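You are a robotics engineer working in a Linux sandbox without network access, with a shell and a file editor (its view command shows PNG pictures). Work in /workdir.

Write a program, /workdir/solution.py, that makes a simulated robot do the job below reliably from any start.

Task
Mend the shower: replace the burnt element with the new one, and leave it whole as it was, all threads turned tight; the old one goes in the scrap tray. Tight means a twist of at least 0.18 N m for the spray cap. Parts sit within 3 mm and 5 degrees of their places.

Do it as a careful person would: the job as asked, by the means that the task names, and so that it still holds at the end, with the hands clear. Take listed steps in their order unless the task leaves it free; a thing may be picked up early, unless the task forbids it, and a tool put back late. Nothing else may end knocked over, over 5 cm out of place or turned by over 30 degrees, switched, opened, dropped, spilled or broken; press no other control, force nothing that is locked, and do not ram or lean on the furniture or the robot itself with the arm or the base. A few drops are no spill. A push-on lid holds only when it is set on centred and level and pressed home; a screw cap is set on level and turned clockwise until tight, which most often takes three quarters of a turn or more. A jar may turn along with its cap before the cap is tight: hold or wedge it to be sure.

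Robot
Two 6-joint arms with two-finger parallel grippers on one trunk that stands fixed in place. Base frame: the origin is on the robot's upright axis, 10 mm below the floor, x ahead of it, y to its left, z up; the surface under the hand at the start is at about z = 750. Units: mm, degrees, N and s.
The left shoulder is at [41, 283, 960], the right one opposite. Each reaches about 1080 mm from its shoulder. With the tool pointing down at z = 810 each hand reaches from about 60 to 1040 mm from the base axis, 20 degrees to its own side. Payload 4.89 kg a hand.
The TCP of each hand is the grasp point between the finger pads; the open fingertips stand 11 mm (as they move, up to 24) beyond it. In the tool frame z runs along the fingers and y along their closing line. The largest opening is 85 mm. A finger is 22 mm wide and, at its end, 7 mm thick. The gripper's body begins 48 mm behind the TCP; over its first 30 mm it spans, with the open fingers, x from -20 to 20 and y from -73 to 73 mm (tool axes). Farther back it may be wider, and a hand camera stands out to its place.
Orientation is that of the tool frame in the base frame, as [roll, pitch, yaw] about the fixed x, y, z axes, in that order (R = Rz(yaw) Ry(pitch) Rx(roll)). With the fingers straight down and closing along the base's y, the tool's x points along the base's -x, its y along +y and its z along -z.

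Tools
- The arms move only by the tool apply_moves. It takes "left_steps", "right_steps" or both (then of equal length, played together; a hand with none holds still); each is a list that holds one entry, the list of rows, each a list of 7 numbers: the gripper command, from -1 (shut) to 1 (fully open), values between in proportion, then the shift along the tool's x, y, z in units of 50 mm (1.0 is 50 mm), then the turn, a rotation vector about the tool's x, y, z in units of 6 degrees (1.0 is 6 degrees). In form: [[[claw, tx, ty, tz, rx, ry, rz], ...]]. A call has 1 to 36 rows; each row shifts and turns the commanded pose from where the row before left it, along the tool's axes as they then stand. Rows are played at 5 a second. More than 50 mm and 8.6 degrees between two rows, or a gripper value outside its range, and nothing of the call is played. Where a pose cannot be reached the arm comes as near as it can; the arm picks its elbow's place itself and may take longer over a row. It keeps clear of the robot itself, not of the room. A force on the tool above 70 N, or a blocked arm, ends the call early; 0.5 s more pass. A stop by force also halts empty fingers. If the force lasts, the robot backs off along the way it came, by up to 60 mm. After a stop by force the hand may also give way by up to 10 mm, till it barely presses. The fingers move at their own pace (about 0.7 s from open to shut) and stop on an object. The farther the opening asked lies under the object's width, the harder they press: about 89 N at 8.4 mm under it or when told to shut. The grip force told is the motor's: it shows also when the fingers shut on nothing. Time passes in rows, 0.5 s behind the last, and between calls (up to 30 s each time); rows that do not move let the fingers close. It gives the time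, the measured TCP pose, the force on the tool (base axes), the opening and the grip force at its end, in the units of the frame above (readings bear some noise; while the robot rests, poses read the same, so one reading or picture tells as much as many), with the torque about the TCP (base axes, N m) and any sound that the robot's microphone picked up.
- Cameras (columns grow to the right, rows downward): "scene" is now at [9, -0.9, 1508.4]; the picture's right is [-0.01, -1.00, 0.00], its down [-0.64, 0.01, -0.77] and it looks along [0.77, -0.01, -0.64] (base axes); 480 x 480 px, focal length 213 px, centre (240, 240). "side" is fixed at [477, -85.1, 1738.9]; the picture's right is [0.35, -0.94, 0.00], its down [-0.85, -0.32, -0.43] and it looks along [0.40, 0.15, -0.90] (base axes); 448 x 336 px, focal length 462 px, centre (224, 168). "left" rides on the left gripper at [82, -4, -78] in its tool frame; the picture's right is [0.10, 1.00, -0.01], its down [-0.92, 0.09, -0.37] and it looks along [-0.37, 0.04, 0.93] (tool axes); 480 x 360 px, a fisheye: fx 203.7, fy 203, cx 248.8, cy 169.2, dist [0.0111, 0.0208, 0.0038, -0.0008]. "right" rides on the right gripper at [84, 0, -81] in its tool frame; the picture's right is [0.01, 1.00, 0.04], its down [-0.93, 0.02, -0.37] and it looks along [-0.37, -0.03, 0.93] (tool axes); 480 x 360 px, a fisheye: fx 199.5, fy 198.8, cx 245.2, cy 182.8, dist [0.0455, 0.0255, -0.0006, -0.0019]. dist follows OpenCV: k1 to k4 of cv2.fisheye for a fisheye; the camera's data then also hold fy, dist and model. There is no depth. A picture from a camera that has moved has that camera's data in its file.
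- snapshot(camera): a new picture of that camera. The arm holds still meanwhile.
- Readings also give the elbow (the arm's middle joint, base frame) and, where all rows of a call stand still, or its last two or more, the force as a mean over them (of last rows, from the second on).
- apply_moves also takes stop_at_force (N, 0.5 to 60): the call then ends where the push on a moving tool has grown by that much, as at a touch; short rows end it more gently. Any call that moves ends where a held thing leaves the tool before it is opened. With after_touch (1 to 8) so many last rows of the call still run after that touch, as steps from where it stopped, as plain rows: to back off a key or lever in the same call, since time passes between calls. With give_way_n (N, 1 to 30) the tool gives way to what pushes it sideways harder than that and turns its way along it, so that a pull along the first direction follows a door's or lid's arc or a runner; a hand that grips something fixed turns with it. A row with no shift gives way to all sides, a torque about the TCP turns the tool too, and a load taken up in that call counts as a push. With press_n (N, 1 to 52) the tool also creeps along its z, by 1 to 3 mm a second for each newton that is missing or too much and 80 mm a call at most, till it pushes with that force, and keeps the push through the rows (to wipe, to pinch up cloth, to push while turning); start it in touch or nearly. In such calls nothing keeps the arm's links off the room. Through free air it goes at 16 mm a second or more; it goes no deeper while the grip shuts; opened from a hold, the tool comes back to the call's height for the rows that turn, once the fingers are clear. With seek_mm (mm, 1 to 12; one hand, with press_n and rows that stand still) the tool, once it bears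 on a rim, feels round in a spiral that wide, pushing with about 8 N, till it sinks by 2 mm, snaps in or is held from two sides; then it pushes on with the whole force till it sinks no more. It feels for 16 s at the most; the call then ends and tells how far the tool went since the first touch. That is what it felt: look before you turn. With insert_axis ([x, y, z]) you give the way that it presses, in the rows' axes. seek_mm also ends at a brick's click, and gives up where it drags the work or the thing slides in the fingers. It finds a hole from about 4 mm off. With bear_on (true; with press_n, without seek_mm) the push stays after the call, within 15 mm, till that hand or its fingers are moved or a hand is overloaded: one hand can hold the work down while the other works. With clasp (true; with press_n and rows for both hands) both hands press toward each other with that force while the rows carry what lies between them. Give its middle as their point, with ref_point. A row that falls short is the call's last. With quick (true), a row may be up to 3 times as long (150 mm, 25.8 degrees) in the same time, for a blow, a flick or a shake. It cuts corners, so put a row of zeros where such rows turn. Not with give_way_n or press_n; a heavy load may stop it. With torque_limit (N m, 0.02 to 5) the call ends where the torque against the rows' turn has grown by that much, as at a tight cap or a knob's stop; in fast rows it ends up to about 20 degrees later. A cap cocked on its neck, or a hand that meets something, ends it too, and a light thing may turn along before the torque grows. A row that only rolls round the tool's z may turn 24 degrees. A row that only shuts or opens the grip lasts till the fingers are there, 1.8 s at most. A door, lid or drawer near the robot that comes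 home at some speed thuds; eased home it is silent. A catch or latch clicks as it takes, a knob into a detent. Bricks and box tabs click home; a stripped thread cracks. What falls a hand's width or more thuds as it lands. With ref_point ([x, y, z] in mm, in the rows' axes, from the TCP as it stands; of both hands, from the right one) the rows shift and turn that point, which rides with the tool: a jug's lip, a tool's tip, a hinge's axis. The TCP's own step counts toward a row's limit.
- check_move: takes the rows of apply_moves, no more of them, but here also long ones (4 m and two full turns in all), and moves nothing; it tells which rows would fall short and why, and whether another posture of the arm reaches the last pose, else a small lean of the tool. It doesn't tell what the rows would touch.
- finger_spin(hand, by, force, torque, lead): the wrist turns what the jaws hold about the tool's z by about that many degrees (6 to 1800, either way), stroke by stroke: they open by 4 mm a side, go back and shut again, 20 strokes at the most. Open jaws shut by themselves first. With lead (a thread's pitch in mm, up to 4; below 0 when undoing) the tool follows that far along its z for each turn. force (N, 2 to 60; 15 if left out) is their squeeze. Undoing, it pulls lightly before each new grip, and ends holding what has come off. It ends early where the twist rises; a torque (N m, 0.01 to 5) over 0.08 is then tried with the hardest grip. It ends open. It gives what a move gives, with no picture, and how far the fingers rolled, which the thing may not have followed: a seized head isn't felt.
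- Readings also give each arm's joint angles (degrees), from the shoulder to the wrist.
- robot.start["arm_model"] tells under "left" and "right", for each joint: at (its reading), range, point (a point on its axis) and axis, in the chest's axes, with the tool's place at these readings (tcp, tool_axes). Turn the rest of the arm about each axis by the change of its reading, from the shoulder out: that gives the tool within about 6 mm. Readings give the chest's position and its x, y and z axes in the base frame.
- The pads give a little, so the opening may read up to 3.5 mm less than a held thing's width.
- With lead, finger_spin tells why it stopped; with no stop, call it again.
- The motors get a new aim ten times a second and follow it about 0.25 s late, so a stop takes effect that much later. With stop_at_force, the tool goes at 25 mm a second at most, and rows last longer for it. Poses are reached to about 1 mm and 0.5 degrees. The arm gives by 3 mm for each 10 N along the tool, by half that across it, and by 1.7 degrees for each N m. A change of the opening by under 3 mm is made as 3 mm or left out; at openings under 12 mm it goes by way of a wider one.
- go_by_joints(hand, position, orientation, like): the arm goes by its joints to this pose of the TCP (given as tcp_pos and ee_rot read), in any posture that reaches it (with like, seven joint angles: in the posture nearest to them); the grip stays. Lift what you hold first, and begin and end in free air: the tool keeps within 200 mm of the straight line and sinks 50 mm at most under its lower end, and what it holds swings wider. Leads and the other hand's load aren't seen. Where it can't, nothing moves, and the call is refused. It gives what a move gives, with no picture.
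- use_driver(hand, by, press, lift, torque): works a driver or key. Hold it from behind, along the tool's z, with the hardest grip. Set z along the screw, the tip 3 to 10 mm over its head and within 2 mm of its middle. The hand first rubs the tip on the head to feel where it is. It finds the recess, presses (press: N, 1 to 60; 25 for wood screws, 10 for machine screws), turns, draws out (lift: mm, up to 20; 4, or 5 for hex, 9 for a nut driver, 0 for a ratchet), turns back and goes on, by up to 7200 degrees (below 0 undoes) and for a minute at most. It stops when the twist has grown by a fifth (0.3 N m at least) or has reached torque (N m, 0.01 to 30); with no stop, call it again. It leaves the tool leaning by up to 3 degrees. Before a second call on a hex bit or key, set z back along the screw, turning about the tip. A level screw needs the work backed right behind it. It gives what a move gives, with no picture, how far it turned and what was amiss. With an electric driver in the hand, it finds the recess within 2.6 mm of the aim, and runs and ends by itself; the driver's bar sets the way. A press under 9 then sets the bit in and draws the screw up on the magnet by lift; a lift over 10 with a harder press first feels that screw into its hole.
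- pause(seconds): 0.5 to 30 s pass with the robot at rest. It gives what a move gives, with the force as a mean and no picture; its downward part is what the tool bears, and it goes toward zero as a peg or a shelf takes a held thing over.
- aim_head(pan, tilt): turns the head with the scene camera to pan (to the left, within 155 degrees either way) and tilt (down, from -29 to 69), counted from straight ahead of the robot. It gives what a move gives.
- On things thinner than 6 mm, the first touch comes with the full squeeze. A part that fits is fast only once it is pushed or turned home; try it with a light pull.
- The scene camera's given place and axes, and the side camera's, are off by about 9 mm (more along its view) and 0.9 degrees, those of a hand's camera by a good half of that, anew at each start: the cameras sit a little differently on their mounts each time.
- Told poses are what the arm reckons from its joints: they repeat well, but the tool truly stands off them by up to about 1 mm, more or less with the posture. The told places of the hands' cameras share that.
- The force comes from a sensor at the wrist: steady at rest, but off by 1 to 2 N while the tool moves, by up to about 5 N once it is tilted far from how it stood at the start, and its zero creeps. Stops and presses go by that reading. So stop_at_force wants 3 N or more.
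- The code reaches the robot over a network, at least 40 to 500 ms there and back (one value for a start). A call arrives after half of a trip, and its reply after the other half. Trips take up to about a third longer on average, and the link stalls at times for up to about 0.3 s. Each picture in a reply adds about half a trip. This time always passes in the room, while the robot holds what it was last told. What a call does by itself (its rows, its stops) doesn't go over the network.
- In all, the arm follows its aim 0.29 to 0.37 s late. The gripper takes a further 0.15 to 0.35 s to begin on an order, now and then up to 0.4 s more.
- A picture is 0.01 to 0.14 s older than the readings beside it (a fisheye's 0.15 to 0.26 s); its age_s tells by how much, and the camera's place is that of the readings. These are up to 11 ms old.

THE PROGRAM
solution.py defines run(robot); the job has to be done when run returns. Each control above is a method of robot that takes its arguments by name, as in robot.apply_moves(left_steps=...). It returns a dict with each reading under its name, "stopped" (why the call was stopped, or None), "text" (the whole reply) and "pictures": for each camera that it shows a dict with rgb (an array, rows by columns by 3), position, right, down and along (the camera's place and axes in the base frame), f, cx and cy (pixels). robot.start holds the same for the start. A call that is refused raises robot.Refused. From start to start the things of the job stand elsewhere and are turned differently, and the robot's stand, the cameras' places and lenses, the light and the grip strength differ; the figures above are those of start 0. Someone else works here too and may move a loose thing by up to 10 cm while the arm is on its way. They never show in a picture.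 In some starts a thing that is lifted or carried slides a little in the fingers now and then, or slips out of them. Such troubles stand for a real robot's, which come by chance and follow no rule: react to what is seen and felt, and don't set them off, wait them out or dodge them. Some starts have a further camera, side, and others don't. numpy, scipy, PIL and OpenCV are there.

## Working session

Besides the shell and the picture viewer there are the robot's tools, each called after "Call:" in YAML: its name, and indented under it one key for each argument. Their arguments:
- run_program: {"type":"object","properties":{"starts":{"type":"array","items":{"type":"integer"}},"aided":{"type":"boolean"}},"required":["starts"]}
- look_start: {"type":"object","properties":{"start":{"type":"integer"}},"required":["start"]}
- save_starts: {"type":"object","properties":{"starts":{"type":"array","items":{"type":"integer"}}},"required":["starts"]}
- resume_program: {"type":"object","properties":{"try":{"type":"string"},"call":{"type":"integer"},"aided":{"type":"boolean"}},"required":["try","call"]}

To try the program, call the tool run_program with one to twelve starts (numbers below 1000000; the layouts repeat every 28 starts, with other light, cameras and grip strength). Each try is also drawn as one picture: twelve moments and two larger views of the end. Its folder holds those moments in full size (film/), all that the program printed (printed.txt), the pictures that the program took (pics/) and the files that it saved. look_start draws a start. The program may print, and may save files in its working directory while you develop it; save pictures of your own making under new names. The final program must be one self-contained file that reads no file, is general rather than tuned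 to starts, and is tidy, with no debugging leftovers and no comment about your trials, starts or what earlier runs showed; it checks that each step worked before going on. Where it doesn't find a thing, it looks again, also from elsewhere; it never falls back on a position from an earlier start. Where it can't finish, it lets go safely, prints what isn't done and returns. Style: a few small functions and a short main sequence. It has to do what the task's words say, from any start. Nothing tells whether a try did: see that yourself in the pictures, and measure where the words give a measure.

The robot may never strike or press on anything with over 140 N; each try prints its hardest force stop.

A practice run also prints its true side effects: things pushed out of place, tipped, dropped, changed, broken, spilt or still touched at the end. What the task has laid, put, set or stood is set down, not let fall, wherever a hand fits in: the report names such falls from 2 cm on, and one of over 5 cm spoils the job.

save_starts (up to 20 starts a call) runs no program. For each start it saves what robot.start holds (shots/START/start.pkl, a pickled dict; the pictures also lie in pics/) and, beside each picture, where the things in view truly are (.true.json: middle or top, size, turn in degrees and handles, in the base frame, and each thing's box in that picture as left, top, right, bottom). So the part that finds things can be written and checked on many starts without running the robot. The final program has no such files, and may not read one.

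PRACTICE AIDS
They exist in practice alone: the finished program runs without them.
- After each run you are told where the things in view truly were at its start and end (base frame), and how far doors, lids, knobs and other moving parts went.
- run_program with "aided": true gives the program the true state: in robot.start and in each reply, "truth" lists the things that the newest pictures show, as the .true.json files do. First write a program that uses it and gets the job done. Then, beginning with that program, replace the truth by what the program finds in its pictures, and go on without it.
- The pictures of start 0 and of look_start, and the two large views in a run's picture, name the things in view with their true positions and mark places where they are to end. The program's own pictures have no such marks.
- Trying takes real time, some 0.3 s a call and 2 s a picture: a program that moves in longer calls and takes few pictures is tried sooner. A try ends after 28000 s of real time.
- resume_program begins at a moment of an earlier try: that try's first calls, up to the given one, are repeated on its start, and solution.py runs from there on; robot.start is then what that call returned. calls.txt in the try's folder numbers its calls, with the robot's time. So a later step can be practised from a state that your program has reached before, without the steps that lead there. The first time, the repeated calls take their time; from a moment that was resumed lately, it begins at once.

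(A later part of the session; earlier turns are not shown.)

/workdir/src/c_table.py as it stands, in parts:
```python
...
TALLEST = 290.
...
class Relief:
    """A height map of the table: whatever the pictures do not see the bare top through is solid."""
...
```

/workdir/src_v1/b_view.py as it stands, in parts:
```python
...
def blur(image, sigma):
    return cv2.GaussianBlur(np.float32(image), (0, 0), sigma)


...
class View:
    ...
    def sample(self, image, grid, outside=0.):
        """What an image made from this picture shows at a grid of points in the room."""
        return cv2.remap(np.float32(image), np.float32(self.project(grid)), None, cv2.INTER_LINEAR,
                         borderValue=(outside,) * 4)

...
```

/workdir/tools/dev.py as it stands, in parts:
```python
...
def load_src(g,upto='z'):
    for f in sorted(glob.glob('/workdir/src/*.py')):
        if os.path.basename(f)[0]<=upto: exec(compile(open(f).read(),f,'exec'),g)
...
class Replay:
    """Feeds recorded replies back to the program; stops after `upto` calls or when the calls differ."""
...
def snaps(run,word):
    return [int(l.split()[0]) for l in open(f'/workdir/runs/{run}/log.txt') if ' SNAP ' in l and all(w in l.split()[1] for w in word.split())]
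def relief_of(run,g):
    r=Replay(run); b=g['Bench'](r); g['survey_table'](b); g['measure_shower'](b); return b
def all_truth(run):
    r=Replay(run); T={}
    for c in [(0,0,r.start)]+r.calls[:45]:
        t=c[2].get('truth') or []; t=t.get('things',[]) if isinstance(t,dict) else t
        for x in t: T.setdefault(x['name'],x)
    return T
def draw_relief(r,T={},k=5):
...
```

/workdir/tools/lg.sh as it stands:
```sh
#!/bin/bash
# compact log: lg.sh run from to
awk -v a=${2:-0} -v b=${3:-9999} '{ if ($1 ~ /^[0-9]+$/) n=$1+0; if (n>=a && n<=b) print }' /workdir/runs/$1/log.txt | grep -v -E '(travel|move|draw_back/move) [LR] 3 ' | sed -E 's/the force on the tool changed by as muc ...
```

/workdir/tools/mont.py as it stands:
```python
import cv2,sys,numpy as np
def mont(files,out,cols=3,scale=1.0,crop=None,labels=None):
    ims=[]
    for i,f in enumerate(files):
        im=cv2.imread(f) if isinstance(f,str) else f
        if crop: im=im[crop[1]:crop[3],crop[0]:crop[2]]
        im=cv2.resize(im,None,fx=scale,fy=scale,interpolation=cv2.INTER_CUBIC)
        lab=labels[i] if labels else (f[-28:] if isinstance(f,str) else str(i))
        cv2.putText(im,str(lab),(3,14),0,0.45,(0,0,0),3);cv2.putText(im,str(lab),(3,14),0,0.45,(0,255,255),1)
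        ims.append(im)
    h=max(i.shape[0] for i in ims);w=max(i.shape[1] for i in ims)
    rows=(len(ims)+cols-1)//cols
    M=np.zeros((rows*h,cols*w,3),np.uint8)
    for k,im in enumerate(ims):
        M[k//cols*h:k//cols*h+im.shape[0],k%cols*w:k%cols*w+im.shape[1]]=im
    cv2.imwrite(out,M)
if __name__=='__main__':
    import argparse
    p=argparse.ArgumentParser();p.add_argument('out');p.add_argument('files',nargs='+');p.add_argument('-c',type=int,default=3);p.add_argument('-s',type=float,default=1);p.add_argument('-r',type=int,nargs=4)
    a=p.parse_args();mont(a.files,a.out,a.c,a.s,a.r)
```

```bash
cd /workdir && grep -E '!!|TROUBLE' runs/018*/log.txt | cut -c1-230; echo; tools/lg.sh 018_start14 160 205 230
```

```text
runs/018_start14/log.txt:   !! SLID new element left [-0.6 -0.6 38. ] 47 -> [116.9 174.8 124.1] 94 at 178 fit_element/measure_element/travel
runs/018_start14/log.txt:TROUBLE fit_element/measure_element/travel the left arm was stopped in row 5 (left hand): the held thing left the tool; the commanded pose is now the measured one
runs/018_start14/log.txt:   !! SLID new element left [116.9 174.8 124.1] 94 -> [216.7 -21.4 130. ] 92 at 179 fit_element/measure_element/travel
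runs/018_start14/log.txt:   !! SLID new element left [217.2 -22.  130.8] 92 -> [216.8 -21.7 107.4] 92 at 183 fit_element/measure_element/show_foot/move
runs/018_start14/log.txt:TROUBLE fit_element/measure_element/show_foot the new element was not seen in the fingers
runs/018_start14/log.txt:   !! SLID new element left [215.9 -22.9 108.8] 92 -> [217.3 -21.4 129.8] 92 at 190 fit_element/measure_element/travel
runs/018_start14/log.txt:   !! SLID new element left [217.2 -21.2 129.7] 92 -> [216.8 -23.  107. ] 92 at 192 fit_element/measure_element/show_foot/move
runs/018_start14/log.txt:TROUBLE fit_element/measure_element/show_foot the new element was not seen in the fingers
runs/018_start14/log.txt:   !! SLID new element left [216.3 -21.3 108.2] 92 -> [ 68.  207.4 398. ] 92 at 198 stand_clear/park/set_down/bring/travel
runs/018_start14/log.txt:   !! SLID new element left [ 68.  207.4 398. ] 92 -> [215.4  83.1 328. ] 92 at 199 stand_clear/park/set_down/bring/travel
runs/018_start14/log.txt:   !! SLID new element left [214.2  82.3 327.3] 92 -> [213.8  86.  328.1] 92 at 203 stand_clear/park/set_down/bring/move
runs/018_start14/log.txt:   !! SLID new element left [213.8  86.  328.1] 92 -> [237.8  68.4 308.5] 92 at 204 stand_clear/park/set_down/lower/feel
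runs/018_start14/log.txt:   !! SLID new element left [237.8  68.4 308.5] 92 -> [250.5  62.2 298.8] 92 at 205 stand_clear/park/set_down/lower/feel
runs/018_start14/log.txt:   !! SLID new element left [250.5  62.2 298.8] 92 -> [223.3  78.4 320.5] 92 at 206 stand_clear/park/set_down/move
runs/018_start14/log.txt:TROUBLE stand_clear/park/set_down the new element did not come to rest where it should
runs/018_start14/log.txt:   !! SLID new element left [223.3  78.4 320.5] 92 -> [215.4  83.1 327. ] 92 at 207 stand_clear/park/set_down/bring/travel
runs/018_start14/log.txt:   !! SLID new element left [215.1  82.6 327.2] 92 -> [237.7  68.5 308.2] 92 at 210 stand_clear/park/set_down/lower/feel
runs/018_start14/log.txt:   !! SLID new element left [237.7  68.5 308.2] 92 -> [249.8  63.6 298.8] 92 at 211 stand_clear/park/set_down/lower/feel
runs/018_start14/log.txt:   !! SLID new element left [249.8  63.6 298.8] 92 -> [220.8  80.4 321.9] 92 at 212 stand_clear/park/set_down/move
runs/018_start14/log.txt:TROUBLE stand_clear/park/set_down the new element did not come to rest where it should
runs/018_start14/log.txt:   !! SLID new element left [221.7  79.8 321.2] 92 -> [215.5  86.1 325.7] 92 at 214 stand_clear/park/set_down/bring/travel
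runs/018_start14/log.txt:   !! SLID new element left [215.5  86.1 325.7] 92 -> [213.8  82.8 327.7] 92 at 215 stand_clear/park/set_down/bring/travel
runs/018_start14/log.txt:   !! SLID new element left [214.4  82.5 326.9] 92 -> [238.1  69.  308.7] 92 at 219 stand_clear/park/set_down/lower/feel
runs/018_start14/log.txt:   !! SLID new element left [238.1  69.  308.7] 92 -> [251.8  61.2 298.2] 92 at 220 stand_clear/park/set_down/lower/feel
runs/018_start14/log.txt:   !! SLID new element left [251.8  61.2 298.2] 92 -> [223.2  77.5 320.9] 92 at 221 stand_clear/park/set_down/move
runs/018_start14/log.txt:TROUBLE stand_clear/park/set_down the new element did not come to rest where it should
runs/018_start16/log.txt:   !! SLID spray cap left [ 0.3  1.2 15. ] 0 -> [-0.6 -1.4 15.2] 0 at 77 remove_cap/park/set_down/bring/travel
runs/018_start16/log.txt:   !! SLID new element left [-1.6 -0.6 39.8] 54 -> [-0.1  1.5 39.8] 56 at 182 fit_element/measure_element/show_foot/move
runs/018_start16/log.txt:   !! SLID new element left [-0.6  1.7 40.1] 67 -> [-0.1 -1.2 39.7] 0 at 196 fit_element/bring/travel
runs/018_start16/log.txt:   !! SLID spray cap left [ 0.2 -1.  15.1] 0 -> [ 1.   1.2 15.7] 0 at 264 fit_cap/bring/travel
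runs/018_start16/log.txt:   !! SLID spray cap left [ 0.9  1.3 15.8] 0 -> [-0.7 -0.2 16.1] 0 at 271 fit_cap/twist
runs/018_start21/log.txt:   !! SLID spray cap right [-0.8  0.2 13.4] 0 -> [-1.4 -0.3 19.4] 0 at 73 remove_cap/park/set_down/bring/travel
runs/018_start21/log.txt:TROUBLE fit_cup the heating cup did not go down into its seat
runs/018_start21/log.txt:TROUBLE fit_cup the heating cup did not go down into its seat
runs/018_start21/log.txt:TROUBLE fit_cup the heating cup did not go down into its seat
runs/018_start23/log.txt:   !! SLID heating cup right [ 0.2  2.  17.7] 0 -> [-1.7  0.6 17.3] 0 at 100 remove_cup/park/set_down/bring/travel
runs/018_start23/log.txt:   !! SLID burnt element right [-0.   1.9 42.6] 0 -> [ 0.9 -0.9 43.2] 15 at 118 scrap_burnt/look_at/travel
runs/018_start23/log.txt:   !! SLID spray cap right [-1.9 -0.7 17.6] 0 -> [ 1.4 -0.9 17.3] 0 at 299 fit_cap/twist
runs/018_start25/log.txt:TROUBLE fit_element/fetch/pick/take the fingers did not get around the new element
runs/018_start25/log.txt:TROUBLE fit_element/fetch/pick/take the fingers did not get around the new element
runs/018_start25/log.txt:TROUBLE fit_element/fetch/pick/take the fingers did not get around the new element
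runs/018_start27/log.txt:TROUBLE fit_element/fetch there is no room to take the new element
runs/018_start27/log.txt:TROUBLE fit_element/fetch there is no room to take the new element
runs/018_start27/log.txt:TROUBLE fit_element/fetch there is no room to take the new element
runs/018_start6/log.txt:   !! MOVED new element base [ 740. -205.  746.] 92 -> [ 714. -115.  746.] 92 at 147 fit_element/fetch/pick/travel
runs/018_start6/log.txt:TROUBLE fit_element/fetch/pick the new element is no longer where it was

160 t415 fit_element/fetch/pick/draw_back/move R 4 [873.6 -144.2 808. ] [173.8 5.1 -171.3] F [-0.4 0.4 -0.1] Tz -0.02 w 19.9 g 96.9 
 > meeting_place [620. -60. 949.5]
162 t422 fit_element/fetch/hand_over/bring/travel R 21 [619.6 -70. 962.3] [-179.7 -39.8 90. ] F [0.8 -1.5 -0.2] Tz 0.09 w 19.9 g 96.6 
164 fit_element/fetch/hand_over/bring/inspect SNAP right heating c [661, 100, 757] y-81 t0; new eleme [621, -60, 951] y-72 t47; spray cap [630, 370, 760] y163 t0; burnt ele [863, 423, 747] y69 t92
 > fit new element 0.83 mid [621.3 -58.5 949.2] ax[-1.1 -44.5 -45.5] d [1.1 1.5 0. ] [1.1 0.6 -0. ]
 > inspect False [28.1 2. 14.8] ax[-84.2 -1.1 5.7]
167 t434 fit_element/fetch/hand_over/travel L 19 [618.9 15.8 1027.5] [-134.8 0.4 -180. ] F [-0.2 -1.5 1.9] Tz 0.05 w 42.4 g 0.1 
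169 fit_element/fetch/hand_over SNAP left heating c [661, 100, 757] y-81 t0; new eleme [620, -61, 952] y-72 t48; spray cap [630, 370, 760] y163 t0; burnt ele [863, 423, 747] y69 t92
170 t438 fit_element/fetch/hand_over/take/jaws L 3 [619.7 16.8 1026.4] [-134.8 -0.1 -180. ] F [0.1 -1.7 2. ] Tz 0.02 w 42.4 g 0.0 
171 t442 fit_element/fetch/hand_over/take/feel L 19 {'saf': 5} [619.5 -33.2 976.2] [-135.3 -0.2 179.9] F [-0.1 -1.4 1.8] Tz 0.02 w 42.4 g 0.1 
174 t448 fit_element/fetch/hand_over/take/grasp/jaws L 3 [619.5 -33.3 977.1] [-135.2 -0.1 179.8] F [0. -3.9 3.8] Tz -0.05 w 21.7 g 96.9 
175 t450 fit_element/fetch/hand_over/release/jaws R 3 [619.2 -72.3 962.7] [179. -39.3 91.4] F [0.8 -1.2 0.3] Tz 0.09 w 38.4 g 0.1 
176 t452 fit_element/fetch/hand_over/draw_back/move R 5 [618.5 -122.2 1024.1] [179. -39.3 91.4] F [0.4 -1.2 -0.2] Tz 0.07 w 38.4 g 0.4 
 > meeting_place [620. -60. 949.5]
178 t456 fit_element/measure_element/travel L 16 [619.8 -22.1 982.3] [-135.9 20.4 162.7] F [0. -2.2 1.5] Tz 0.02 w 0.0 g 72.9 STOP row 5 the held thing left the tool; the commanded pose is now the measured one ['heard: thud']
 !! SLID new element left [-0.6 -0.6 38. ] 47 -> [116.9 174.8 124.1] 94 at 178 fit_element/measure_element/travel
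TROUBLE fit_element/measure_element/travel the left arm was stopped in row 5 the held thing left the tool; the commanded pose is now the measured one
 > meeting_place [620. -60. 949.5]
179 t460 fit_element/measure_element/travel L 12 [619.7 5.7 995.1] [-179.9 55.1 90.2] F [-0.2 -2.3 1.9] Tz 0.03 w 0.0 g 72.8 
 !! SLID new element left [116.9 174.8 124.1] 94 -> [216.7 -21.4 130. ] 92 at 179 fit_element/measure_element/travel
181 t469 fit_element/measure_element/travel R 27 [620.1 -125.5 995. ] [179.8 54.9 -90.2] F [1.2 -2.4 0.6] Tz 0.21 w 84.7 g 0.2 
 !! SLID new element left [217.2 -22. 130.8] 92 -> [216.8 -21.7 107.4] 92 at 183 fit_element/measure_element/show_foot/move
185 t476 fit_element/measure_element/show_foot/move R 4 [619.4 -88.9 970.5] [-179.4 55. -89.5] F [1.1 -2.8 0.3] Tz 0.18 w 84.7 g 0.1 
187 fit_element/measure_element/show_foot SNAP right heating c [661, 100, 757] y-81 t0; new eleme [598, 23, 743] y-173 t92; spray cap [630, 370, 760] y163 t0; burnt ele [863, 423, 747] y69 t92
 > fit new element 0.25 mid [618.9 -50.9 969.2] ax[-13.5 -47.7 -39.1] d [-9.8 -1.1 -0. ] [13.7 5.2 -0. ]
188 t480 fit_element/measure_element/show_foot/draw_back/move R 4 [620.7 -129.5 998.1] [179.8 54.9 -90.2] F [1.2 -2.1 0.1] Tz 0.16 w 84.7 g 0.1 
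TROUBLE fit_element/measure_element/show_foot the new element was not seen in the fingers
 > meeting_place [620. -60. 949.5]
190 t484 fit_element/measure_element/travel L 5 [620.2 5.6 995.4] [-179.7 55.2 90.3] F [-0.4 -2. 2. ] Tz 0.05 w 0.0 g 71.8 
 !! SLID new element left [215.9 -22.9 108.8] 92 -> [217.3 -21.4 129.8] 92 at 190 fit_element/measure_element/travel
191 t486 fit_element/measure_element/travel R 5 [620.3 -125.4 995.3] [179.8 54.9 -90.2] F [1.2 -2.7 0.2] Tz 0.2 w 84.7 g 0.0 
 !! SLID new element left [217.2 -21.2 129.7] 92 -> [216.8 -23. 107. ] 92 at 192 fit_element/measure_element/show_foot/move
194 t492 fit_element/measure_element/show_foot/move R 4 [619.7 -88.2 970.3] [-179.5 55.5 -89.5] F [1.1 -2.5 0.3] Tz 0.21 w 84.7 g 0.1 
196 fit_element/measure_element/show_foot SNAP right heating c [661, 100, 757] y-81 t0; new eleme [598, 23, 743] y-173 t92; spray cap [630, 370, 760] y163 t0; burnt ele [863, 423, 747] y69 t92
 > fit new element 0.23 mid [617.9 -50.8 969.7] ax[-5.3 -49.2 -40.3] d [-10.2 -2. -0. ] [5.3 5.5 -0. ]
197 t496 fit_element/measure_element/show_foot/draw_back/move R 4 [619.8 -130.2 998.2] [179.7 54.9 -90.1] F [1. -2.3 0.1] Tz 0.17 w 84.7 g 0.1 
TROUBLE fit_element/measure_element/show_foot the new element was not seen in the fingers
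198 t501 stand_clear/park/set_down/bring/travel L 19 [685.7 276.6 1109.1] [-122.9 -12.6 -164.7] F [0.1 -2.7 2.1] Tz 0.03 w 0.0 g 72.1 
 !! SLID new element left [216.3 -21.3 108.2] 92 -> [68. 207.4 398. ] 92 at 198 stand_clear/park/set_down/bring/travel
199 t506 stand_clear/park/set_down/bring/travel L 18 [714.9 400.5 811.5] [-144.4 -45.3 -125.4] F [0.4 -2.4 2.5] Tz 0.0 w 0.0 g 72.0 
 !! SLID new element left [68. 207.4 398. ] 92 -> [215.4 83.1 328. ] 92 at 199 stand_clear/park/set_down/bring/travel
201 stand_clear/park/set_down/bring/inspect SNAP left heating c [661, 100, 757] y-81 t0; new eleme [598, 23, 743] y-173 t92; spray cap [630, 370, 760] y163 t0; burnt ele [863, 423, 747] y69 t92
 > fit new element 0.13 mid [719. 366.5 793.1] ax[10.6 -71.6 -14.9] d [5. -1.4 0. ] [11. 17. 0.]
 > inspect True [-1.3 0. 11.2] ax[-0.2 0. 89.8]
 !! SLID new element left [214.2 82.3 327.3] 92 -> [213.8 86. 328.1] 92 at 203 stand_clear/park/set_down/bring/move
204 t514 stand_clear/park/set_down/lower/feel L 10 {'saf': 4.0} [713.7 399.6 777.6] [-144.3 -45.4 -125.5] F [0.6 -2.3 2.1] Tz -0.01 w 0.0 g 71.6 
 !! SLID new element left [213.8 86. 328.1] 92 -> [237.8 68.4 308.5] 92 at 204 stand_clear/park/set_down/lower/feel
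205 t519 stand_clear/park/set_down/lower/feel L 17 {'saf': 4.0} [714.6 399.8 760.5] [-144.3 -45.4 -125.5] F [-0.3 -2.4 2.3] Tz 0.09 w 0.0 g 71.9 
 !! SLID new element left [237.8 68.4 308.5] 92 -> [250.5 62.2 298.8] 92 at 205 stand_clear/park/set_down/lower/feel
```

```bash
cd /workdir && tools/lg.sh 018_start21 195 275 200
```

```text
196 t457 fit_element/fetch/hand_over/take/grasp/jaws R 3 [620. -88.4 903.1] [135.4 -0.2 179.7] F [-1.2 -2.2 2.2] Tz -0.2 w 21.9 g 80.9 
197 t459 fit_element/fetch/hand_over/release/jaws L 3 [618.4 -47.4 886.3] [-179. 49.9 91.2] F [3.1 -3.6 4.3] Tz -0.31 w 38.7 g 0.0 
198 t460 fit_element/fetch/hand_over/draw_back/move L 5 [618.5 13.9 937.5] [-179. 49.9 91.2] F [3.7 -3.9 4. ] Tz -0.37 w 38.7 g 0.1 
 > meeting_place [620. -60. 875.9]
199 t465 fit_element/measure_element/travel R 16 [620. -125.5 921.9] [-179.9 55. -89.9] F [-1.6 -0.5 1. ] Tz -0.28 w 21.9 g 80.8 
200 t467 fit_element/measure_element/travel L 5 [620. 5.4 921.6] [179.9 55. 89.8] F [2.9 -3.7 4.9] Tz -0.28 w 84.9 g 0.1 
203 t472 fit_element/measure_element/show_foot/move L 4 [619.9 -31.4 895.6] [179.9 55. 90.3] F [4. -3.1 4.5] Tz -0.42 w 84.9 g 0.0 
205 fit_element/measure_element/show_foot SNAP left heating c [600, -560, 758] y-99 t0; new eleme [621, -82, 888] y-177 t54; spray cap [661, -410, 762] y135 t0; burnt ele [932, 73, 748] y70 t92
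 > fit new element 0.74 mid [623.2 -75.6 886.1] ax[1. 53. -36.9] d [0.2 -3.1 -0. ] [1.1 1.7 -0. ]
206 t480 fit_element/measure_element/show_foot/move R 25 [619.8 -107.1 908.2] [179.7 -55.2 90. ] F [-2. -1. 1.8] Tz -0.32 w 21.6 g 80.9 
210 fit_element/measure_element/show_foot SNAP left heating c [600, -560, 758] y-99 t0; new eleme [620, -79, 893] y5 t55; spray cap [661, -410, 762] y135 t0; burnt ele [932, 73, 748] y70 t92
 > fit new element 0.73 mid [621.6 -71.9 891.5] ax[-1.1 54.5 -35.5] d [5.7 1.6 0. ] [1.1 -0.4 -0. ]
211 fit_element/measure_element SNAP right heating c [600, -560, 758] y-99 t0; new eleme [620, -79, 893] y5 t55; spray cap [661, -410, 762] y135 t0; burnt ele [932, 73, 748] y70 t92
 > fit new element 0.86 mid [619.3 -76.5 891.4] ax[-1.1 55.5 -34.5] d [0. 0. -3.7] [0. 0. 0.]
212 t487 fit_element/measure_element/show_foot/move R 4 [620.9 -112.3 899. ] [179.2 -66.1 90.9] F [-3.1 -1.7 1.8] Tz -0.49 w 21.6 g 80.6 
214 t490 fit_element/measure_element/show_foot/move L 4 [619.4 -28.1 889.8] [-179.9 66.2 90.4] F [3.2 -4.7 5.8] Tz -0.35 w 84.9 g 0.1 
216 fit_element/measure_element/show_foot SNAP left heating c [600, -560, 758] y-99 t0; new eleme [620, -81, 888] y4 t67; spray cap [661, -410, 762] y135 t0; burnt ele [932, 73, 748] y70 t92
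 > fit new element 0.83 mid [622. -79.7 886.2] ax[-1.3 66.9 -23.1] d [-1.9 2.6 -0. ] [0. 0. 0.]
217 t494 fit_element/measure_element/draw_back/move L 4 [620.3 17.9 910.6] [-179.9 66.1 89.9] F [3.2 -4.9 4.8] Tz -0.37 w 84.9 g 0.0 
219 t500 fit_element/measure_element/rest/travel L 19 [480.3 398.4 1125.7] [179.8 -0.3 -179.9] F [-0.9 -1.3 0. ] Tz 0.0 w 84.9 g 0.1 
 > measure_element [2.6 -0.1 7.4] ax[0.8 -1.1 88.6] roll 85.92792586218346
221 t506 fit_element/bring/travel R 17 [886.9 -190.1 892.1] [179.1 0.6 168. ] F [-1.3 -0.4 0.3] Tz 0.0 w 21.6 g 80.6 
223 fit_element/bring/inspect SNAP right heating c [600, -560, 758] y-99 t0; new eleme [885, -189, 860] y85 t1; spray cap [661, -410, 762] y135 t0; burnt ele [932, 73, 748] y70 t92
 > fit new element 0.81 mid [885.3 -189.5 857.2] ax[1. 0.4 -88.9] d [-0.9 0.2 -0. ] [-0.3 -0.7 0. ]
 > inspect False [2.6 -0. 7.4] ax[0.8 -0.8 88.8]
226 t513 fit_element/lower/feel R 7 {'saf': 4.0} [887.2 -189.5 867.8] [178.8 1. 167.9] F [-1.6 0.6 1.1] Tz 0.0 w 21.6 g 80.8 
227 t517 fit_element/lower/feel R 16 {'saf': 4.0} [886.9 -190.5 853.3] [178.9 0.9 167.8] F [-1.6 -0.1 1.6] Tz 0.01 w 21.6 g 80.9 STOP row 16 force 
228 t520 fit_element R 10 {'press_n': 30} [887.1 -190.3 852.1] [179.2 0.9 167.8] F [-6.3 -1.2 30.9] Tz 0.02 w 21.6 g 80.7 ['heard: snap']
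229 t522 fit_element R 5 {'press_n': 1} [887.2 -190.3 852.1] [179.2 0.8 167.8] F [0.1 0.5 1.2] Tz -0.03 w 21.6 g 80.5 
230 t523 fit_element/holds_fast/feel R 9 {'saf': 5} [887.3 -190.3 852.1] [179.3 0.7 167.6] F [-1. 0.1 0.8] Tz -0.08 w 21.6 g 80.7 STOP row 5 force 
231 t525 fit_element/let_go/release/jaws R 3 [887.3 -190.3 852.3] [179. 1. 167.8] F [-1.1 0.3 0.3] Tz 0.0 w 38.7 g 0.1 
232 t527 fit_element/let_go/draw_back/move R 4 [886.1 -191.1 902.4] [179. 1. 167.8] F [-1.5 -0.9 0.5] Tz 0.0 w 38.7 g 0.0 
233 t532 fit_element/check_seated/height_in_shower/look_around/travel R 17 [884.8 -189.9 886.8] [179.9 0.3 -89.9] F [-1. -0.6 1.3] Tz 0.0 w 85.2 g 0.1 
235 fit_element/check_seated/height_in_shower/look_around SNAP right heating c [600, -560, 758] y-99 t0; new eleme [885, -190, 820] y85 t0; spray cap [661, -410, 762] y135 t0; burnt ele [932, 73, 748]
236 t540 fit_element/check_seated/height_in_shower/look_around/travel R 27 [884.9 -189.1 886.5] [179.8 0.2 89.8] F [-0.8 -0.7 0.8] Tz 0.01 w 85.2 g 0.0 
238 fit_element/check_seated/height_in_shower/look_around SNAP right heating c [600, -560, 758] y-99 t0; new eleme [885, -190, 820] y85 t0; spray cap [661, -410, 762] y135 t0
 > fit new element 0.84 mid [884.8 -189.4 817.8] ax[0. 0. -90.] d [-0. 0. 1.3] [0. 0. 0.]
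 > height_in_shower new element -1.2937500000000455
239 t548 fit_cup/fetch/locate/look_at/travel R 22 [601.7 -630.9 878.9] [-179.9 0. 90.3] F [-0.8 0.5 0.4] Tz 0.0 w 85.2 g 0.0 
241 fit_cup/fetch/locate/look_at SNAP right heating c [600, -560, 758] y-99 t0; new eleme [885, -190, 820] y85 t0; spray cap [661, -410, 762] y135 t0
 > fit heating cup 0.47 mid [598.5 -559.4 754.2] ax[-43.1 46.9 0. ] d [0. 0.2 0.6] [-1.9 0. 0. ]
 > fit heating cup 0.47 mid [600.6 -562.4 754.2] ax[37.7 -52.3 0. ] d [0. 0.4 3.1] [-7.3 0. 0. ]
 > fit heating cup 0.90 mid [600. -559.4 762.3] ax[0. 0. -90.] d [-1.3 0.6 0. ] [0. 0. 0.]
 > find heating cup 0.90 mid [600. -559.4 762.3] ax[0. 0. -90.]
242 t554 fit_cup/fetch/pick/travel R 16 [599.8 -560.1 830.8] [-179.7 0. -180. ] F [-1.3 -0.6 1.3] Tz 0.01 w 72.3 g 0.0 
244 fit_cup/fetch/pick SNAP right heating c [600, -560, 758] y-99 t0; new eleme [885, -190, 820] y85 t0; spray cap [661, -410, 762] y135 t0; burnt ele [932, 73, 748] y70 t92
 > fit heating cup 0.79 mid [597.6 -559.6 762.3] ax[0. 0. -90.] d [2.4 -0.2 0. ] [0. 0. 0.]
247 fit_cup/fetch/pick SNAP right heating c [600, -560, 758] y-99 t0; new eleme [885, -190, 820] y85 t0; spray cap [661, -410, 762] y135 t0; burnt ele [932, 73, 748] y70 t92
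 > fit heating cup 0.74 mid [598.2 -559.9 762.3] ax[0. 0. -90.] d [-0.6 -0.3 0. ] [0. 0. 0.]
250 t564 fit_cup/fetch/pick/take/jaws R 3 [597.2 -560. 811.8] [179.8 0. -180. ] F [-1.1 0.1 1.2] Tz 0.01 w 72.3 g 0.0 
251 t567 fit_cup/fetch/pick/take/feel R 10 {'saf': 5} [598.1 -559.3 777.4] [179.8 0. -180. ] F [-1.6 0.1 1.1] Tz 0.01 w 72.3 g 0.0 
254 t572 fit_cup/fetch/pick/take/grasp/jaws R 3 [598.2 -559.2 776.5] [-179.8 0. 180. ] F [-1.5 0. 0.1] Tz 0.0 w 36.0 g 23.8 
255 t574 fit_cup/fetch/pick/draw_back/move R 4 [597.5 -559.2 826.3] [-179.8 0. 180. ] F [-0.9 0.3 -0.2] Tz 0.0 w 36.0 g 23.8 
257 t581 fit_cup/bring/travel R 24 [883.9 -188.5 904.2] [-179.7 0. 180. ] F [-0.5 -0.6 1.3] Tz 0.02 w 35.7 g 20.4 
259 fit_cup/bring/inspect SNAP right heating c [887, -190, 885] y-103 t0; new eleme [885, -190, 820] y85 t0; spray cap [661, -410, 762] y135 t0; burnt ele [932, 73, 748] y70 t92
 > fit heating cup 0.64 mid [884.5 -189.5 888.9] ax[0. 0.2 -89.8] d [0.2 0. 0. ] [0. 0. 0.]
 > inspect False [0. 0. -12.3] ax[-0. 0. 90.]
261 t588 fit_cup/lower/feel R 13 {'saf': 4.0} [884.9 -189.7 859.4] [-179.7 0. -180. ] F [-1.2 0. 0.9] Tz 0.01 w 35.7 g 20.3 
262 t590 fit_cup/lower/feel R 22 {'saf': 4.0} [884.5 -189.7 857. ] [-179.8 0. -180. ] F [-1. -0.3 1.7] Tz 0.02 w 35.7 g 20.1 STOP row 5 force 
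263 t597 fit_cup R 10 {'press_n': 8, 'seek_mm': 4} [882.7 -188.2 845.6] [-179.3 -0.1 -179.4] F [-0.4 0.2 2.1] Tz 0.0 w 35.7 g 20.2 STOP row 10 it sank and bears again, or is held from two sides; the c
264 t601 fit_cup/lift_out/feel R 17 {'saf': 25} [882.6 -188. 893.7] [-179.2 -0.2 -179.4] F [-0.5 -0.4 0. ] Tz -0.02 w 35.7 g 20.1 
TROUBLE fit_cup the heating cup did not go down into its seat
265 t603 fit_cup/bring/travel R 7 [884.9 -189.2 903. ] [-179.8 0. -179.9] F [-1.4 0. 0.7] Tz 0.01 w 35.7 g 20.5 
266 fit_cup/bring/inspect SNAP right heating c [887, -189, 885] y-103 t0; new eleme [885, -190, 820] y85 t0; spray cap [661, -410, 762] y135 t0; burnt ele [932, 73, 748] y70 t92
 > fit heating cup 0.64 mid [884.4 -189. 888.8] ax[0. -0.2 -89.8] d [0.5 0.2 0. ] [0. 0. 0.]
 > inspect False [0. 0. -12.3] ax[-0. 0. 90.]
269 t610 fit_cup/lower/feel R 13 {'saf': 4.0} [885.1 -189.3 858.1] [179.9 0. 180. ] F [-1.8 -0.7 1.1] Tz 0.01 w 35.7 g 20.5 
270 t612 fit_cup/lower/feel R 21 {'saf': 4.0} [885.1 -189.5 857. ] [179.9 0. 180. ] F [-1.2 -0.4 2.3] Tz 0.0 w 35.7 g 19.8 STOP row 4 force 
271 t619 fit_cup R 10 {'press_n': 8, 'seek_mm': 4} [882. -189. 845.4] [-179.8 0. -179.3] F [-0.8 -0.9 1.8] Tz 0.0 w 35.1 g 20.4 STOP row 10 it sank and bears again, or is held from two sides; the comm
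272 t624 fit_cup/lift_out/feel R 17 {'saf': 25} [881.9 -189. 892.8] [-179.7 -0.1 -179.3] F [-1.7 0.5 0.6] Tz -0.01 w 35.1 g 20.5 
TROUBLE fit_cup the heating cup did not go down into its seat
273 t626 fit_cup/bring/travel R 7 [885.4 -189. 903.6] [-179.8 0. -179.8] F [-0.7 0. 0.8] Tz 0.0 w 35.1 g 20.0 
275 fit_cup/bring/inspect SNAP right heating c [887, -189, 885] y-104 t0; new eleme [885, -190, 820] y85 t0; spray cap [661, -410, 762] y135 t0; burnt ele [932, 73, 748] y70 t92
 > fit heating cup 0.64 mid [885.3 -189.1 889.5] ax[0.1 0.3 -89.7] d [0.1 -0.1 0. ] [0. 0. 0.]
 > inspect False [0. 0. -12.3] ax[-0. 0. 90.]
```

```bash
cd /workdir && tools/lg.sh 018_start25 140 175 200 | grep -v SNAP; cat > /tmp/a.py <<'EOF'
import sys; sys.path.insert(0,'/workdir/tools')
from dev import *
g={}; load_src(g)
ims=[]
for run,w in (('018_start25','fit_element'),('018_start27','fit_element')):
    r=Replay(run)
    for n in snaps(run,w)[:3]:
        (c,p),=r.calls[n-1][2]['pictures'].items(); ims.append(np.array(p['rgb'])[:,:,::-1])
mont(ims,'v/a.png',3,1)
EOF
python3 /tmp/a.py
```

```text
141 t338 measure_socket/look_around/travel R 16 [838.5 -166.2 864.7] [179.9 0.2 -179.9] F [-0.8 -0.4 0.5] Tz 0.02 w 85.2 g 0.1 
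144 t343 measure_socket/look_around/travel R 16 [837.6 -165.7 865.1] [-179.9 0. 90. ] F [-0.4 -0.6 0.2] Tz 0.03 w 85.2 g 0.1 
 > fit_socket 0.974 [838. -165.9 805.8] ax[0. 0. -90.] hd 85 guess [838. -166. 805.] ax[-0. -0. -90.]
147 t349 fit_element/fetch/locate/look_at/travel R 15 [764.4 -402.4 862.8] [-179.9 0. 90.1] F [-0.2 -0.5 0.2] Tz 0.03 w 85.2 g 0.1 
 > fit new element 0.77 mid [763.5 -333.3 742.5] ax[-84. 6. 0.] d [0. 2.4 -0. ] [-6. 0. 0.]
 > fit new element 0.50 mid [773.2 -334.5 742.5] ax[82.7 -7.3 0. ] d [0. -1.2 9.7] [-7.3 0. 0. ]
 > fit new element 0.43 mid [752.2 -331.3 758.7] ax[0. 0. -90.] d [11.3 4.5 -0. ] [0. 0. 0.]
 > find new element 0.77 mid [763.5 -333.3 742.5] ax[-84. 6. 0.]
150 t356 fit_element/fetch/pick/rest/travel R 22 [478.7 -400.4 1123.1] [179.7 0.4 -179.8] F [-0.4 -0.4 0.3] Tz 0.01 w 85.2 g 0.0 
152 t365 fit_element/fetch/pick/travel L 33 [731.8 -314.4 809.7] [-166.5 24.6 179.9] F [-0.2 -1.1 -1.5] Tz 0.03 w 36.9 g 0.1 
 > fit new element 0.85 mid [764.3 -333.4 742.5] ax[-82.5 7.5 0. ] d [0. 0. -0.8] [-1.5 0. 0. ]
 > fit new element 0.83 mid [764.2 -333.8 742.5] ax[-82.3 7.7 0. ] d [0. -0.4 0.1] [-0.1 0. 0. ]
160 t374 fit_element/fetch/pick/take/jaws L 3 [740.8 -319.3 792.8] [-166.6 25. 177.9] F [-0.8 -0.5 -0.6] Tz 0.0 w 37.2 g 0.1 
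161 t376 fit_element/fetch/pick/take/feel L 10 {'saf': 5} [749.1 -324.3 774.6] [-166.7 25. 177.8] F [-0.6 -0.6 -0.7] Tz 0.02 w 36.9 g 0.0 STOP row 8 force 
164 t381 fit_element/fetch/pick/take/jaws L 3 [747.5 -323.8 776.3] [-166.6 25. 177.9] F [-0.7 -0.9 -1.7] Tz 0.02 w 30.0 g 0.0 
165 t382 fit_element/fetch/pick/take/feel L 6 {'saf': 5} [749.5 -324.5 774.3] [-166.7 25. 177.8] F [0. -0.8 -0.1] Tz -0.02 w 30.0 g 0.1 STOP row 3 force 
168 t386 fit_element/fetch/pick/take/draw_back/move L 4 [728.2 -311.3 820.9] [-166.6 25. 177.9] F [0.1 -1.3 -1.7] Tz 0.02 w 30.0 g 0.0 
TROUBLE fit_element/fetch/pick/take the fingers did not get around the new element
170 t395 fit_element/fetch/locate/rest/travel L 33 [477. 399.8 1124.6] [179.9 0.1 -180. ] F [-0.4 -0.8 -0.4] Tz 0.0 w 30.0 g 0.1 
172 t401 fit_element/fetch/locate/look_at/travel R 20 [799.2 -272.9 862.3] [179.9 0.1 -120. ] F [-0.3 -0.4 0.5] Tz 0.02 w 85.2 g 0.0 
 > fit new element 0.76 mid [763.6 -333.1 742.5] ax[-83.5 6.5 0. ] d [0. -2.4 -0.1] [8.5 0. 0. ]
 > fit new element 0.48 mid [773.4 -334.5 742.5] ax[83.1 -6.9 0. ] d [0. 1.2 9.9] [8.1 0. 0. ]
 > fit new element 0.39 mid [752.2 -335.9 758.7] ax[0. 0. -90.] d [12. -5.2 -0. ] [0. 0. 0.]
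 > find new element 0.76 mid [763.6 -333.1 742.5] ax[-83.5 6.5 0. ]
174 t407 fit_element/fetch/pick/rest/travel R 20 [479.6 -399.7 1124.7] [179.9 -0.1 179.9] F [-0.3 -0.1 0.3] Tz 0.01 w 85.2 g 0.0 
```

View /workdir/v/a.png

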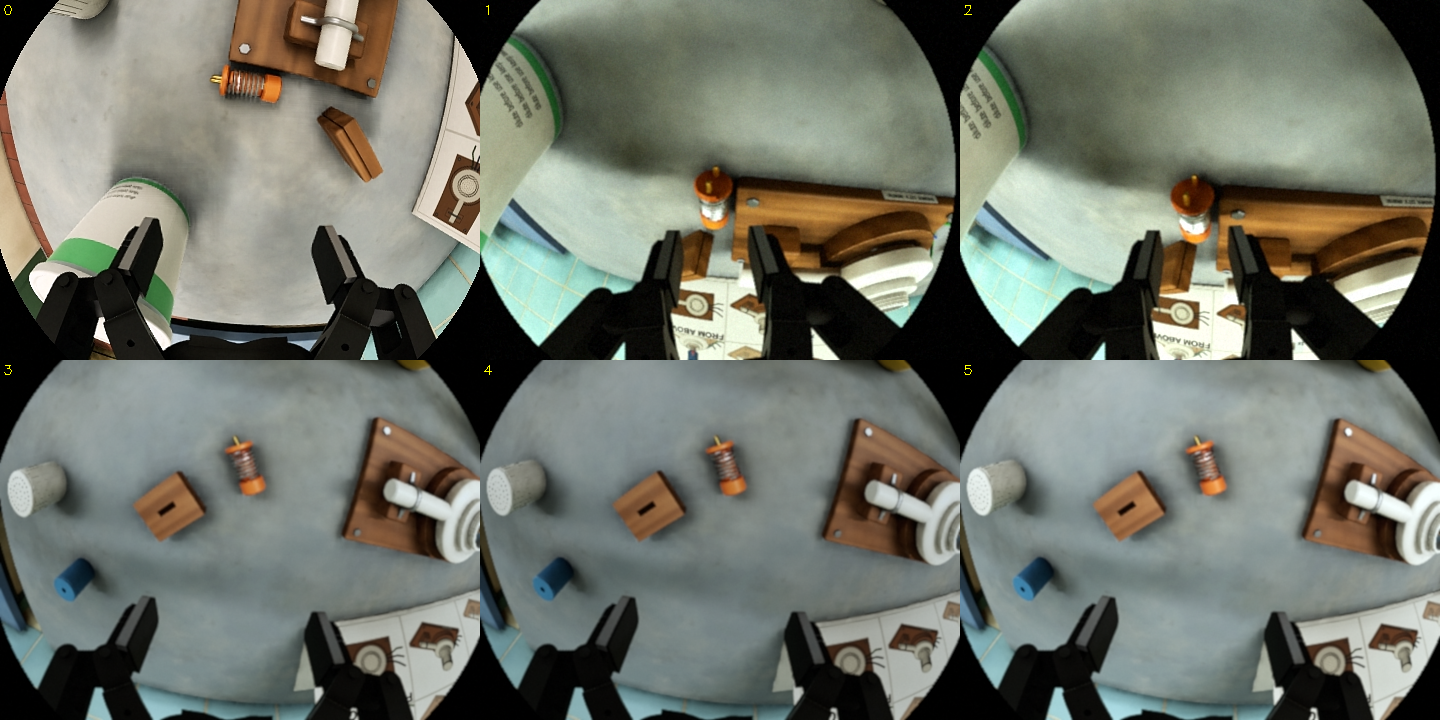

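```bash
cd /workdir && cat > /tmp/a.py <<'EOF'
import sys; sys.path.insert(0,'/workdir/tools')
from dev import *
g={}; load_src(g)
ims=[]
for run in ('018_start27','018_start25','018_start14','018_start22'):
    b=relief_of(run,g); T=all_truth(run); ims.append(draw_relief(b.relief,T))
    print(run,b.table,{k:(v['centre'],v.get('size')) for k,v in T.items() if 'block' in k or 'new' in k})
mont(ims,'v/a.png',2,1)
EOF
python3 /tmp/a.py
```

```text
018_start27 732.5 {'new element': ([817.0, -356.0, 742.0], [24.0, 24.0, 53.0]), 'wooden block': ([863.0, -424.0, 740.0], [56.0, 47.0, 19.0])}
018_start25 729.5 {'new element': ([764.0, -333.0, 743.0], [27.0, 27.0, 60.0]), 'wooden block': ([866.0, -377.0, 756.0], [63.0, 52.0, 21.0])}
018_start14 731.5 {'new element': ([877.0, -139.0, 743.0], [24.0, 24.0, 53.0]), 'wooden block': ([945.0, -87.0, 740.0], [56.0, 47.0, 19.0])}
018_start22 744.0 {'new element': ([733.0, -205.0, 757.0], [28.0, 28.0, 61.0]), 'wooden block': ([809.0, -258.0, 754.0], [64.0, 53.0, 21.0])}
```

View /workdir/v/a.png

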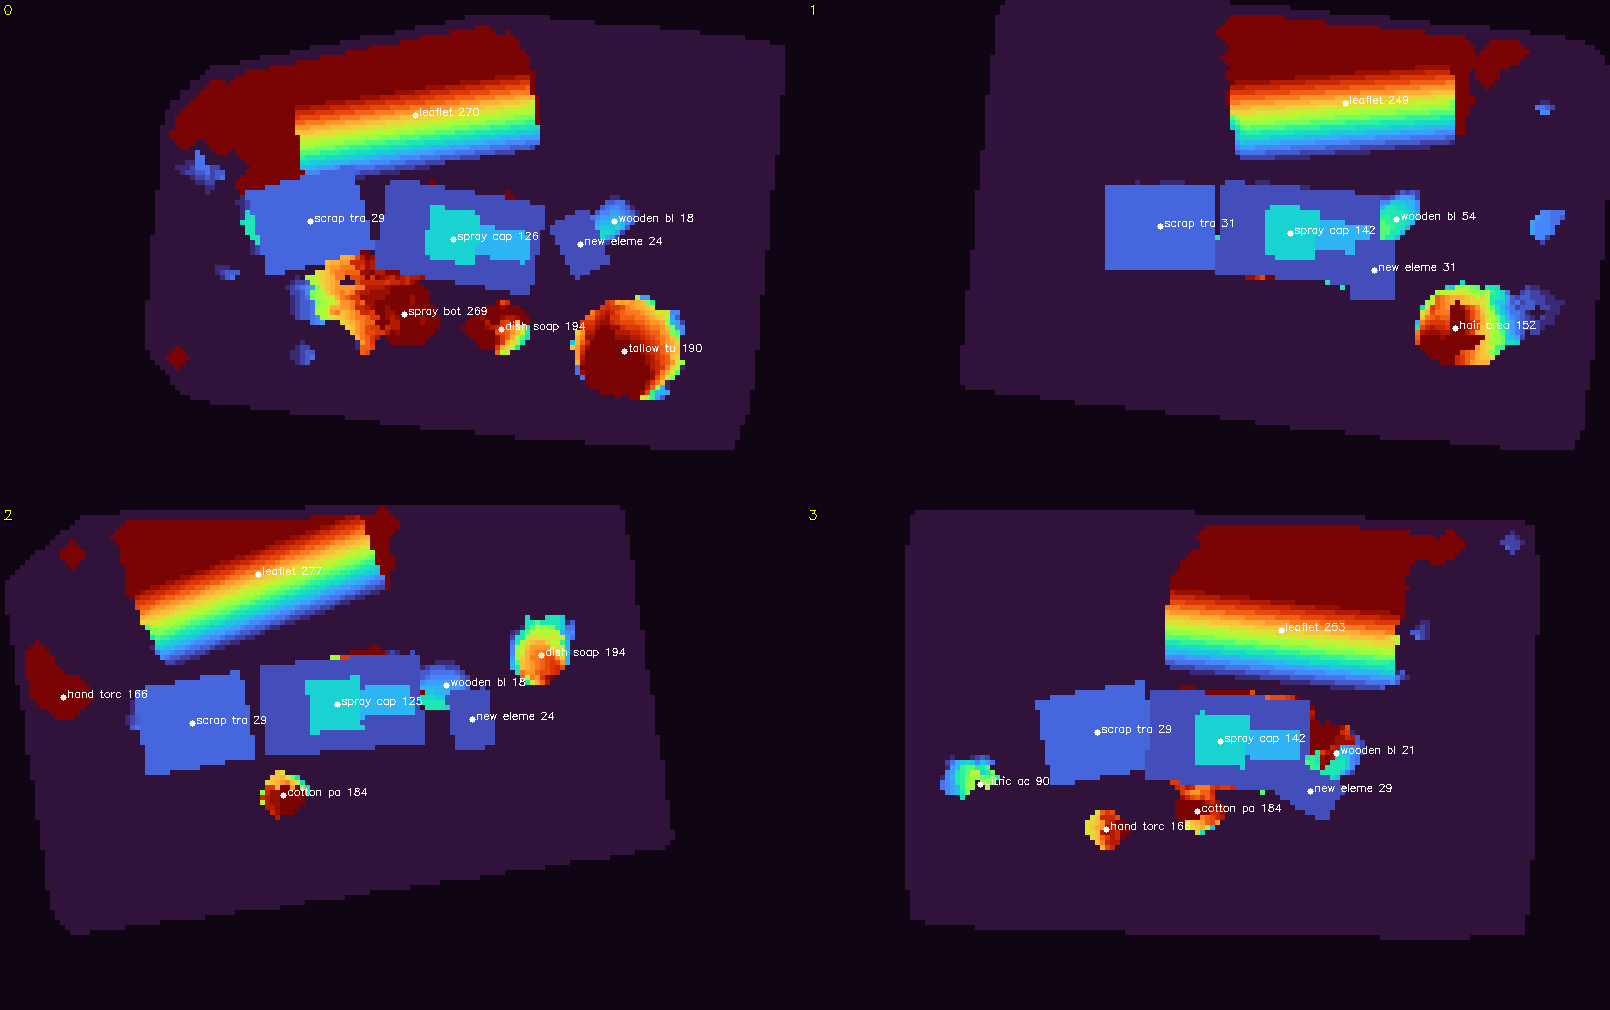

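```bash
cd /workdir && mkdir -p cache && cat > exp/r1.py <<'EOF'
import sys; sys.path.insert(0,'/workdir/tools')
from dev import *
g={}; load_src(g)
from multiprocessing import Pool
def job(run):
    f=f'cache/{run}.pkl'
    if os.path.exists(f): return
    r=Replay(run); b=g['Bench'](r); keep={}
    R=g['Relief']
    def spy(views,points,table): keep['a']=(points,table); return R(views,points,table)
    g['Relief']=spy
    try: g['survey_table'](b)
    finally: g['Relief']=R
    pics=[list(c[2]['pictures'].items())[0] for c in r.calls[:r.n] if c[0]=='snapshot']+[(h,r.start['pictures'][h]) for h in ('left','right')]
    T={}
    for c in [(0,0,r.start)]+r.calls[:45]:
        t=c[2].get('truth') or []; t=t.get('things',[]) if isinstance(t,dict) else t
        for x in t: T.setdefault(x['name'],x)
    pickle.dump((pics,b.mounts,[h.white for h in b.hands],*keep['a'],T),open(f,'wb'))
runs=[os.path.basename(p) for p in sorted(glob.glob('runs/01[6-9]*')+glob.glob('runs/02*')) if os.path.exists(p+'/calls.pkl')]
with Pool(2) as p: p.map(job,runs,1)
EOF
time python3 exp/r1.py; ls cache; python3 - <<'EOF'
import pickle
d=pickle.load(open('/workdir/cache/018_start27.pkl','rb'))
for k,v in d[-1].items(): print(k,v)
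EOF
```

```text
016_start11.pkl
016_start2.pkl
017_start1.pkl
017_start10.pkl
017_start13.pkl
017_start2.pkl
017_start6.pkl
017_start8.pkl
018_start10.pkl
018_start13.pkl
018_start14.pkl
018_start15.pkl
018_start16.pkl
018_start19.pkl
018_start21.pkl
018_start22.pkl
018_start23.pkl
018_start25.pkl
018_start27.pkl
018_start6.pkl
new element {'name': 'new element', 'centre': [817.0, -356.0, 742.0], 'size': [24.0, 24.0, 53.0], 'yaw': 26.0, 'tilt': 92, 'foot_top_z': [729.0, 756.0]}
spray cap {'name': 'spray cap', 'centre': [827.0, -102.0, 829.0], 'size': [51.0, 51.0, 58.0], 'yaw': 147.0, 'tilt': 0, 'foot_top_z': [800.0, 858.0]}
scrap {'name': 'scrap', 'top': [862.0, 185.0, 735.0], 'size': [146.0, 99.0], 'yaw': -76.0}
tallow tub {'name': 'tallow tub', 'centre': [603.0, -444.0, 826.0], 'size': [176.0, 176.0, 191.0], 'yaw': 39.0, 'tilt': 0, 'foot_top_z': [731.0, 922.0]}
spray bottle {'name': 'spray bottle', 'centre': [676.0, -4.0, 866.0], 'size': [111.0, 58.0, 270.0], 'yaw': -146.0, 'tilt': 0, 'foot_top_z': [731.0, 1001.0]}
dish soap bottle {'name': 'dish soap bottle', 'centre': [646.0, -198.0, 828.0], 'size': [64.0, 64.0, 195.0], 'yaw': 32.0, 'tilt': 0, 'foot_top_z': [731.0, 926.0]}
scrap tray {'name': 'scrap tray', 'centre': [862.0, 185.0, 746.0], 'size': [152.0, 104.0, 30.0], 'yaw': -76.0, 'tilt': 0, 'foot_top_z': [731.0, 761.0]}
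leaflet {'name': 'leaflet', 'centre': [1075.0, -25.0, 867.0], 'size': [430.0, 197.0, 271.0], 'yaw': -81.0, 'tilt': 0, 'foot_top_z': [731.0, 1002.0]}
wooden block {'name': 'wooden block', 'centre': [863.0, -424.0, 740.0], 'size': [56.0, 47.0, 19.0], 'yaw': -54.0, 'tilt': 0, 'foot_top_z': [731.0, 750.0]}
real	1m24.602s
user	2m43.117s
sys	0m1.353s
```

```bash
cd /workdir && cat >> tools/dev.py <<'EOF'
def cached(g):
    """name, views, points, table, truth for each cached survey (one per start)"""
    seen=set()
    for f in sorted(glob.glob('/workdir/cache/*.pkl'))[::-1]:
        s=f.split('start')[1][:-4]
        if s in seen: continue
        seen.add(s); pics,M,W,pts,table,T=pickle.load(open(f,'rb'))
        yield s,[g['View'](p,M[int(c=='right')],W[int(c=='right')]) for c,p in pics],pts,table,T
EOF
cat > exp/r2.py <<'EOF'
import sys; sys.path.insert(0,'/workdir/tools')
from dev import *
g={}; load_src(g); globals().update(g)
ims=[]
for s,views,pts,table,T in cached(g):
    if s not in ('27','22','25','10'): continue
    r=Relief(views,pts,table)
    layers=np.array([r.cells+h*Z for h in np.arange(0,TALLEST,10)])
    solid=layers[...,2]-table<r.height
    P=layers[solid]; n=len(P); P=np.resize(P,((n+999)//1000,1000,3))
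    C=np.array([np.where(v.sample(v.lit&(v.grey<250),P)[...,None]>.99,v.sample(np.log(blur(v.rgb,1)/v.white+.15),P),np.nan) for v in views]).reshape(len(views),-1,3)[:,:n]
    d=C-np.nanmedian(C,0)
    e=np.hypot(d.mean(-1)/.25,d.std(-1)/.06)
    frac=(np.nansum(np.exp(-e**2/2),0)+.5)/(np.sum(np.isfinite(e),0)+.5)
    F=np.zeros(solid.shape); F[solid]=frac
    for name,x in T.items():
        if 'foot_top_z' in x and name not in ('leaflet','new element','spray cap','scrap tray','heating cup','burnt element'):
            m=norm((r.cells-x['centre'])[...,:2],axis=-1)<max(x['size'][:2])/2+10
            print(s,'%-18s'%name,'%3d'%(x['foot_top_z'][1]-table),' '.join('%2d'%min(99,100*F[k][m].max()) for k in range(1,29)))
EOF
time python3 exp/r2.py 2>/dev/null
```

```text
27 tallow tub         190 92 92 94 94 98 99 99 99 99 99 99 99 99 99 99 99 99 99 99 99 99 99 99 99 99 99 99 99
27 spray bottle       269 89 87 84 87 86 88 91 91 94 98 98 98 99 99 98 87 84 84 85 86 86 88 87 96 99 98 99 93
27 dish soap bottle   194 67 52 53 50 54 52 51 50 51 54 52 50 48 43 45 47 60 59 74 69 73 73 64 74 58 62 62 66
27 wooden block        18 86 90 86 75 73 59 47 57  0  0  0  0  0  0  0  0  0  0  0  0  0  0  0  0  0  0  0  0
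25 hair cream tub     152 91 91 91 91 95 93 94 94 93 95 98 98 98 99 98 99 98 97 99 98 97 99 99 99 77 81 81 97
25 wooden block        54 97 95 83 87 89 92 92 87 79 70 67 64  0  0  0  0  0  0  0  0  0  0  0  0  0  0  0  0
22 hand torch         166 90 89 85 80 81 82 83 80 73 74 73 70 66 64 60 78 83 75 66 66 70 71 64 64 60 62 68 71
22 cotton pad pack    184 74 73 74 77 79 77 83 79 83 85 77 77 70 71 78 83 74 79 74 55 76 84 76 84 78 77 77 74
22 wooden block        21 88 95 95 95 94 92 92 92 90 84 85 83 81 76 77 82 81 70 63 71 69 71 65 65 62 64 63 75
22 citric acid beaker  90 91 92 95 96 97 97 96 97 96 96 87 80 81 78 81 64  0  0  0  0  0  0  0  0  0  0  0  0
10 dish soap bottle   195 56 50 44 50 61 53 60 57 61 58 45 53 62 63 62 64 73 54 64 64 72 48 60 75 50 42 55 54
10 glued pipe         110 94 91 92 93 91 93 93 92 93 91 98 93 86 80 76 83 88 73 77 74 78 44 58  0  0  0  0  0
10 wooden block        20 92 90 84 72 66 64 75 68  0  0  0  0  0  0  0  0  0  0  0  0  0  0  0  0  0  0  0  0
real	0m6.291s
user	0m6.668s
sys	0m0.292s
```

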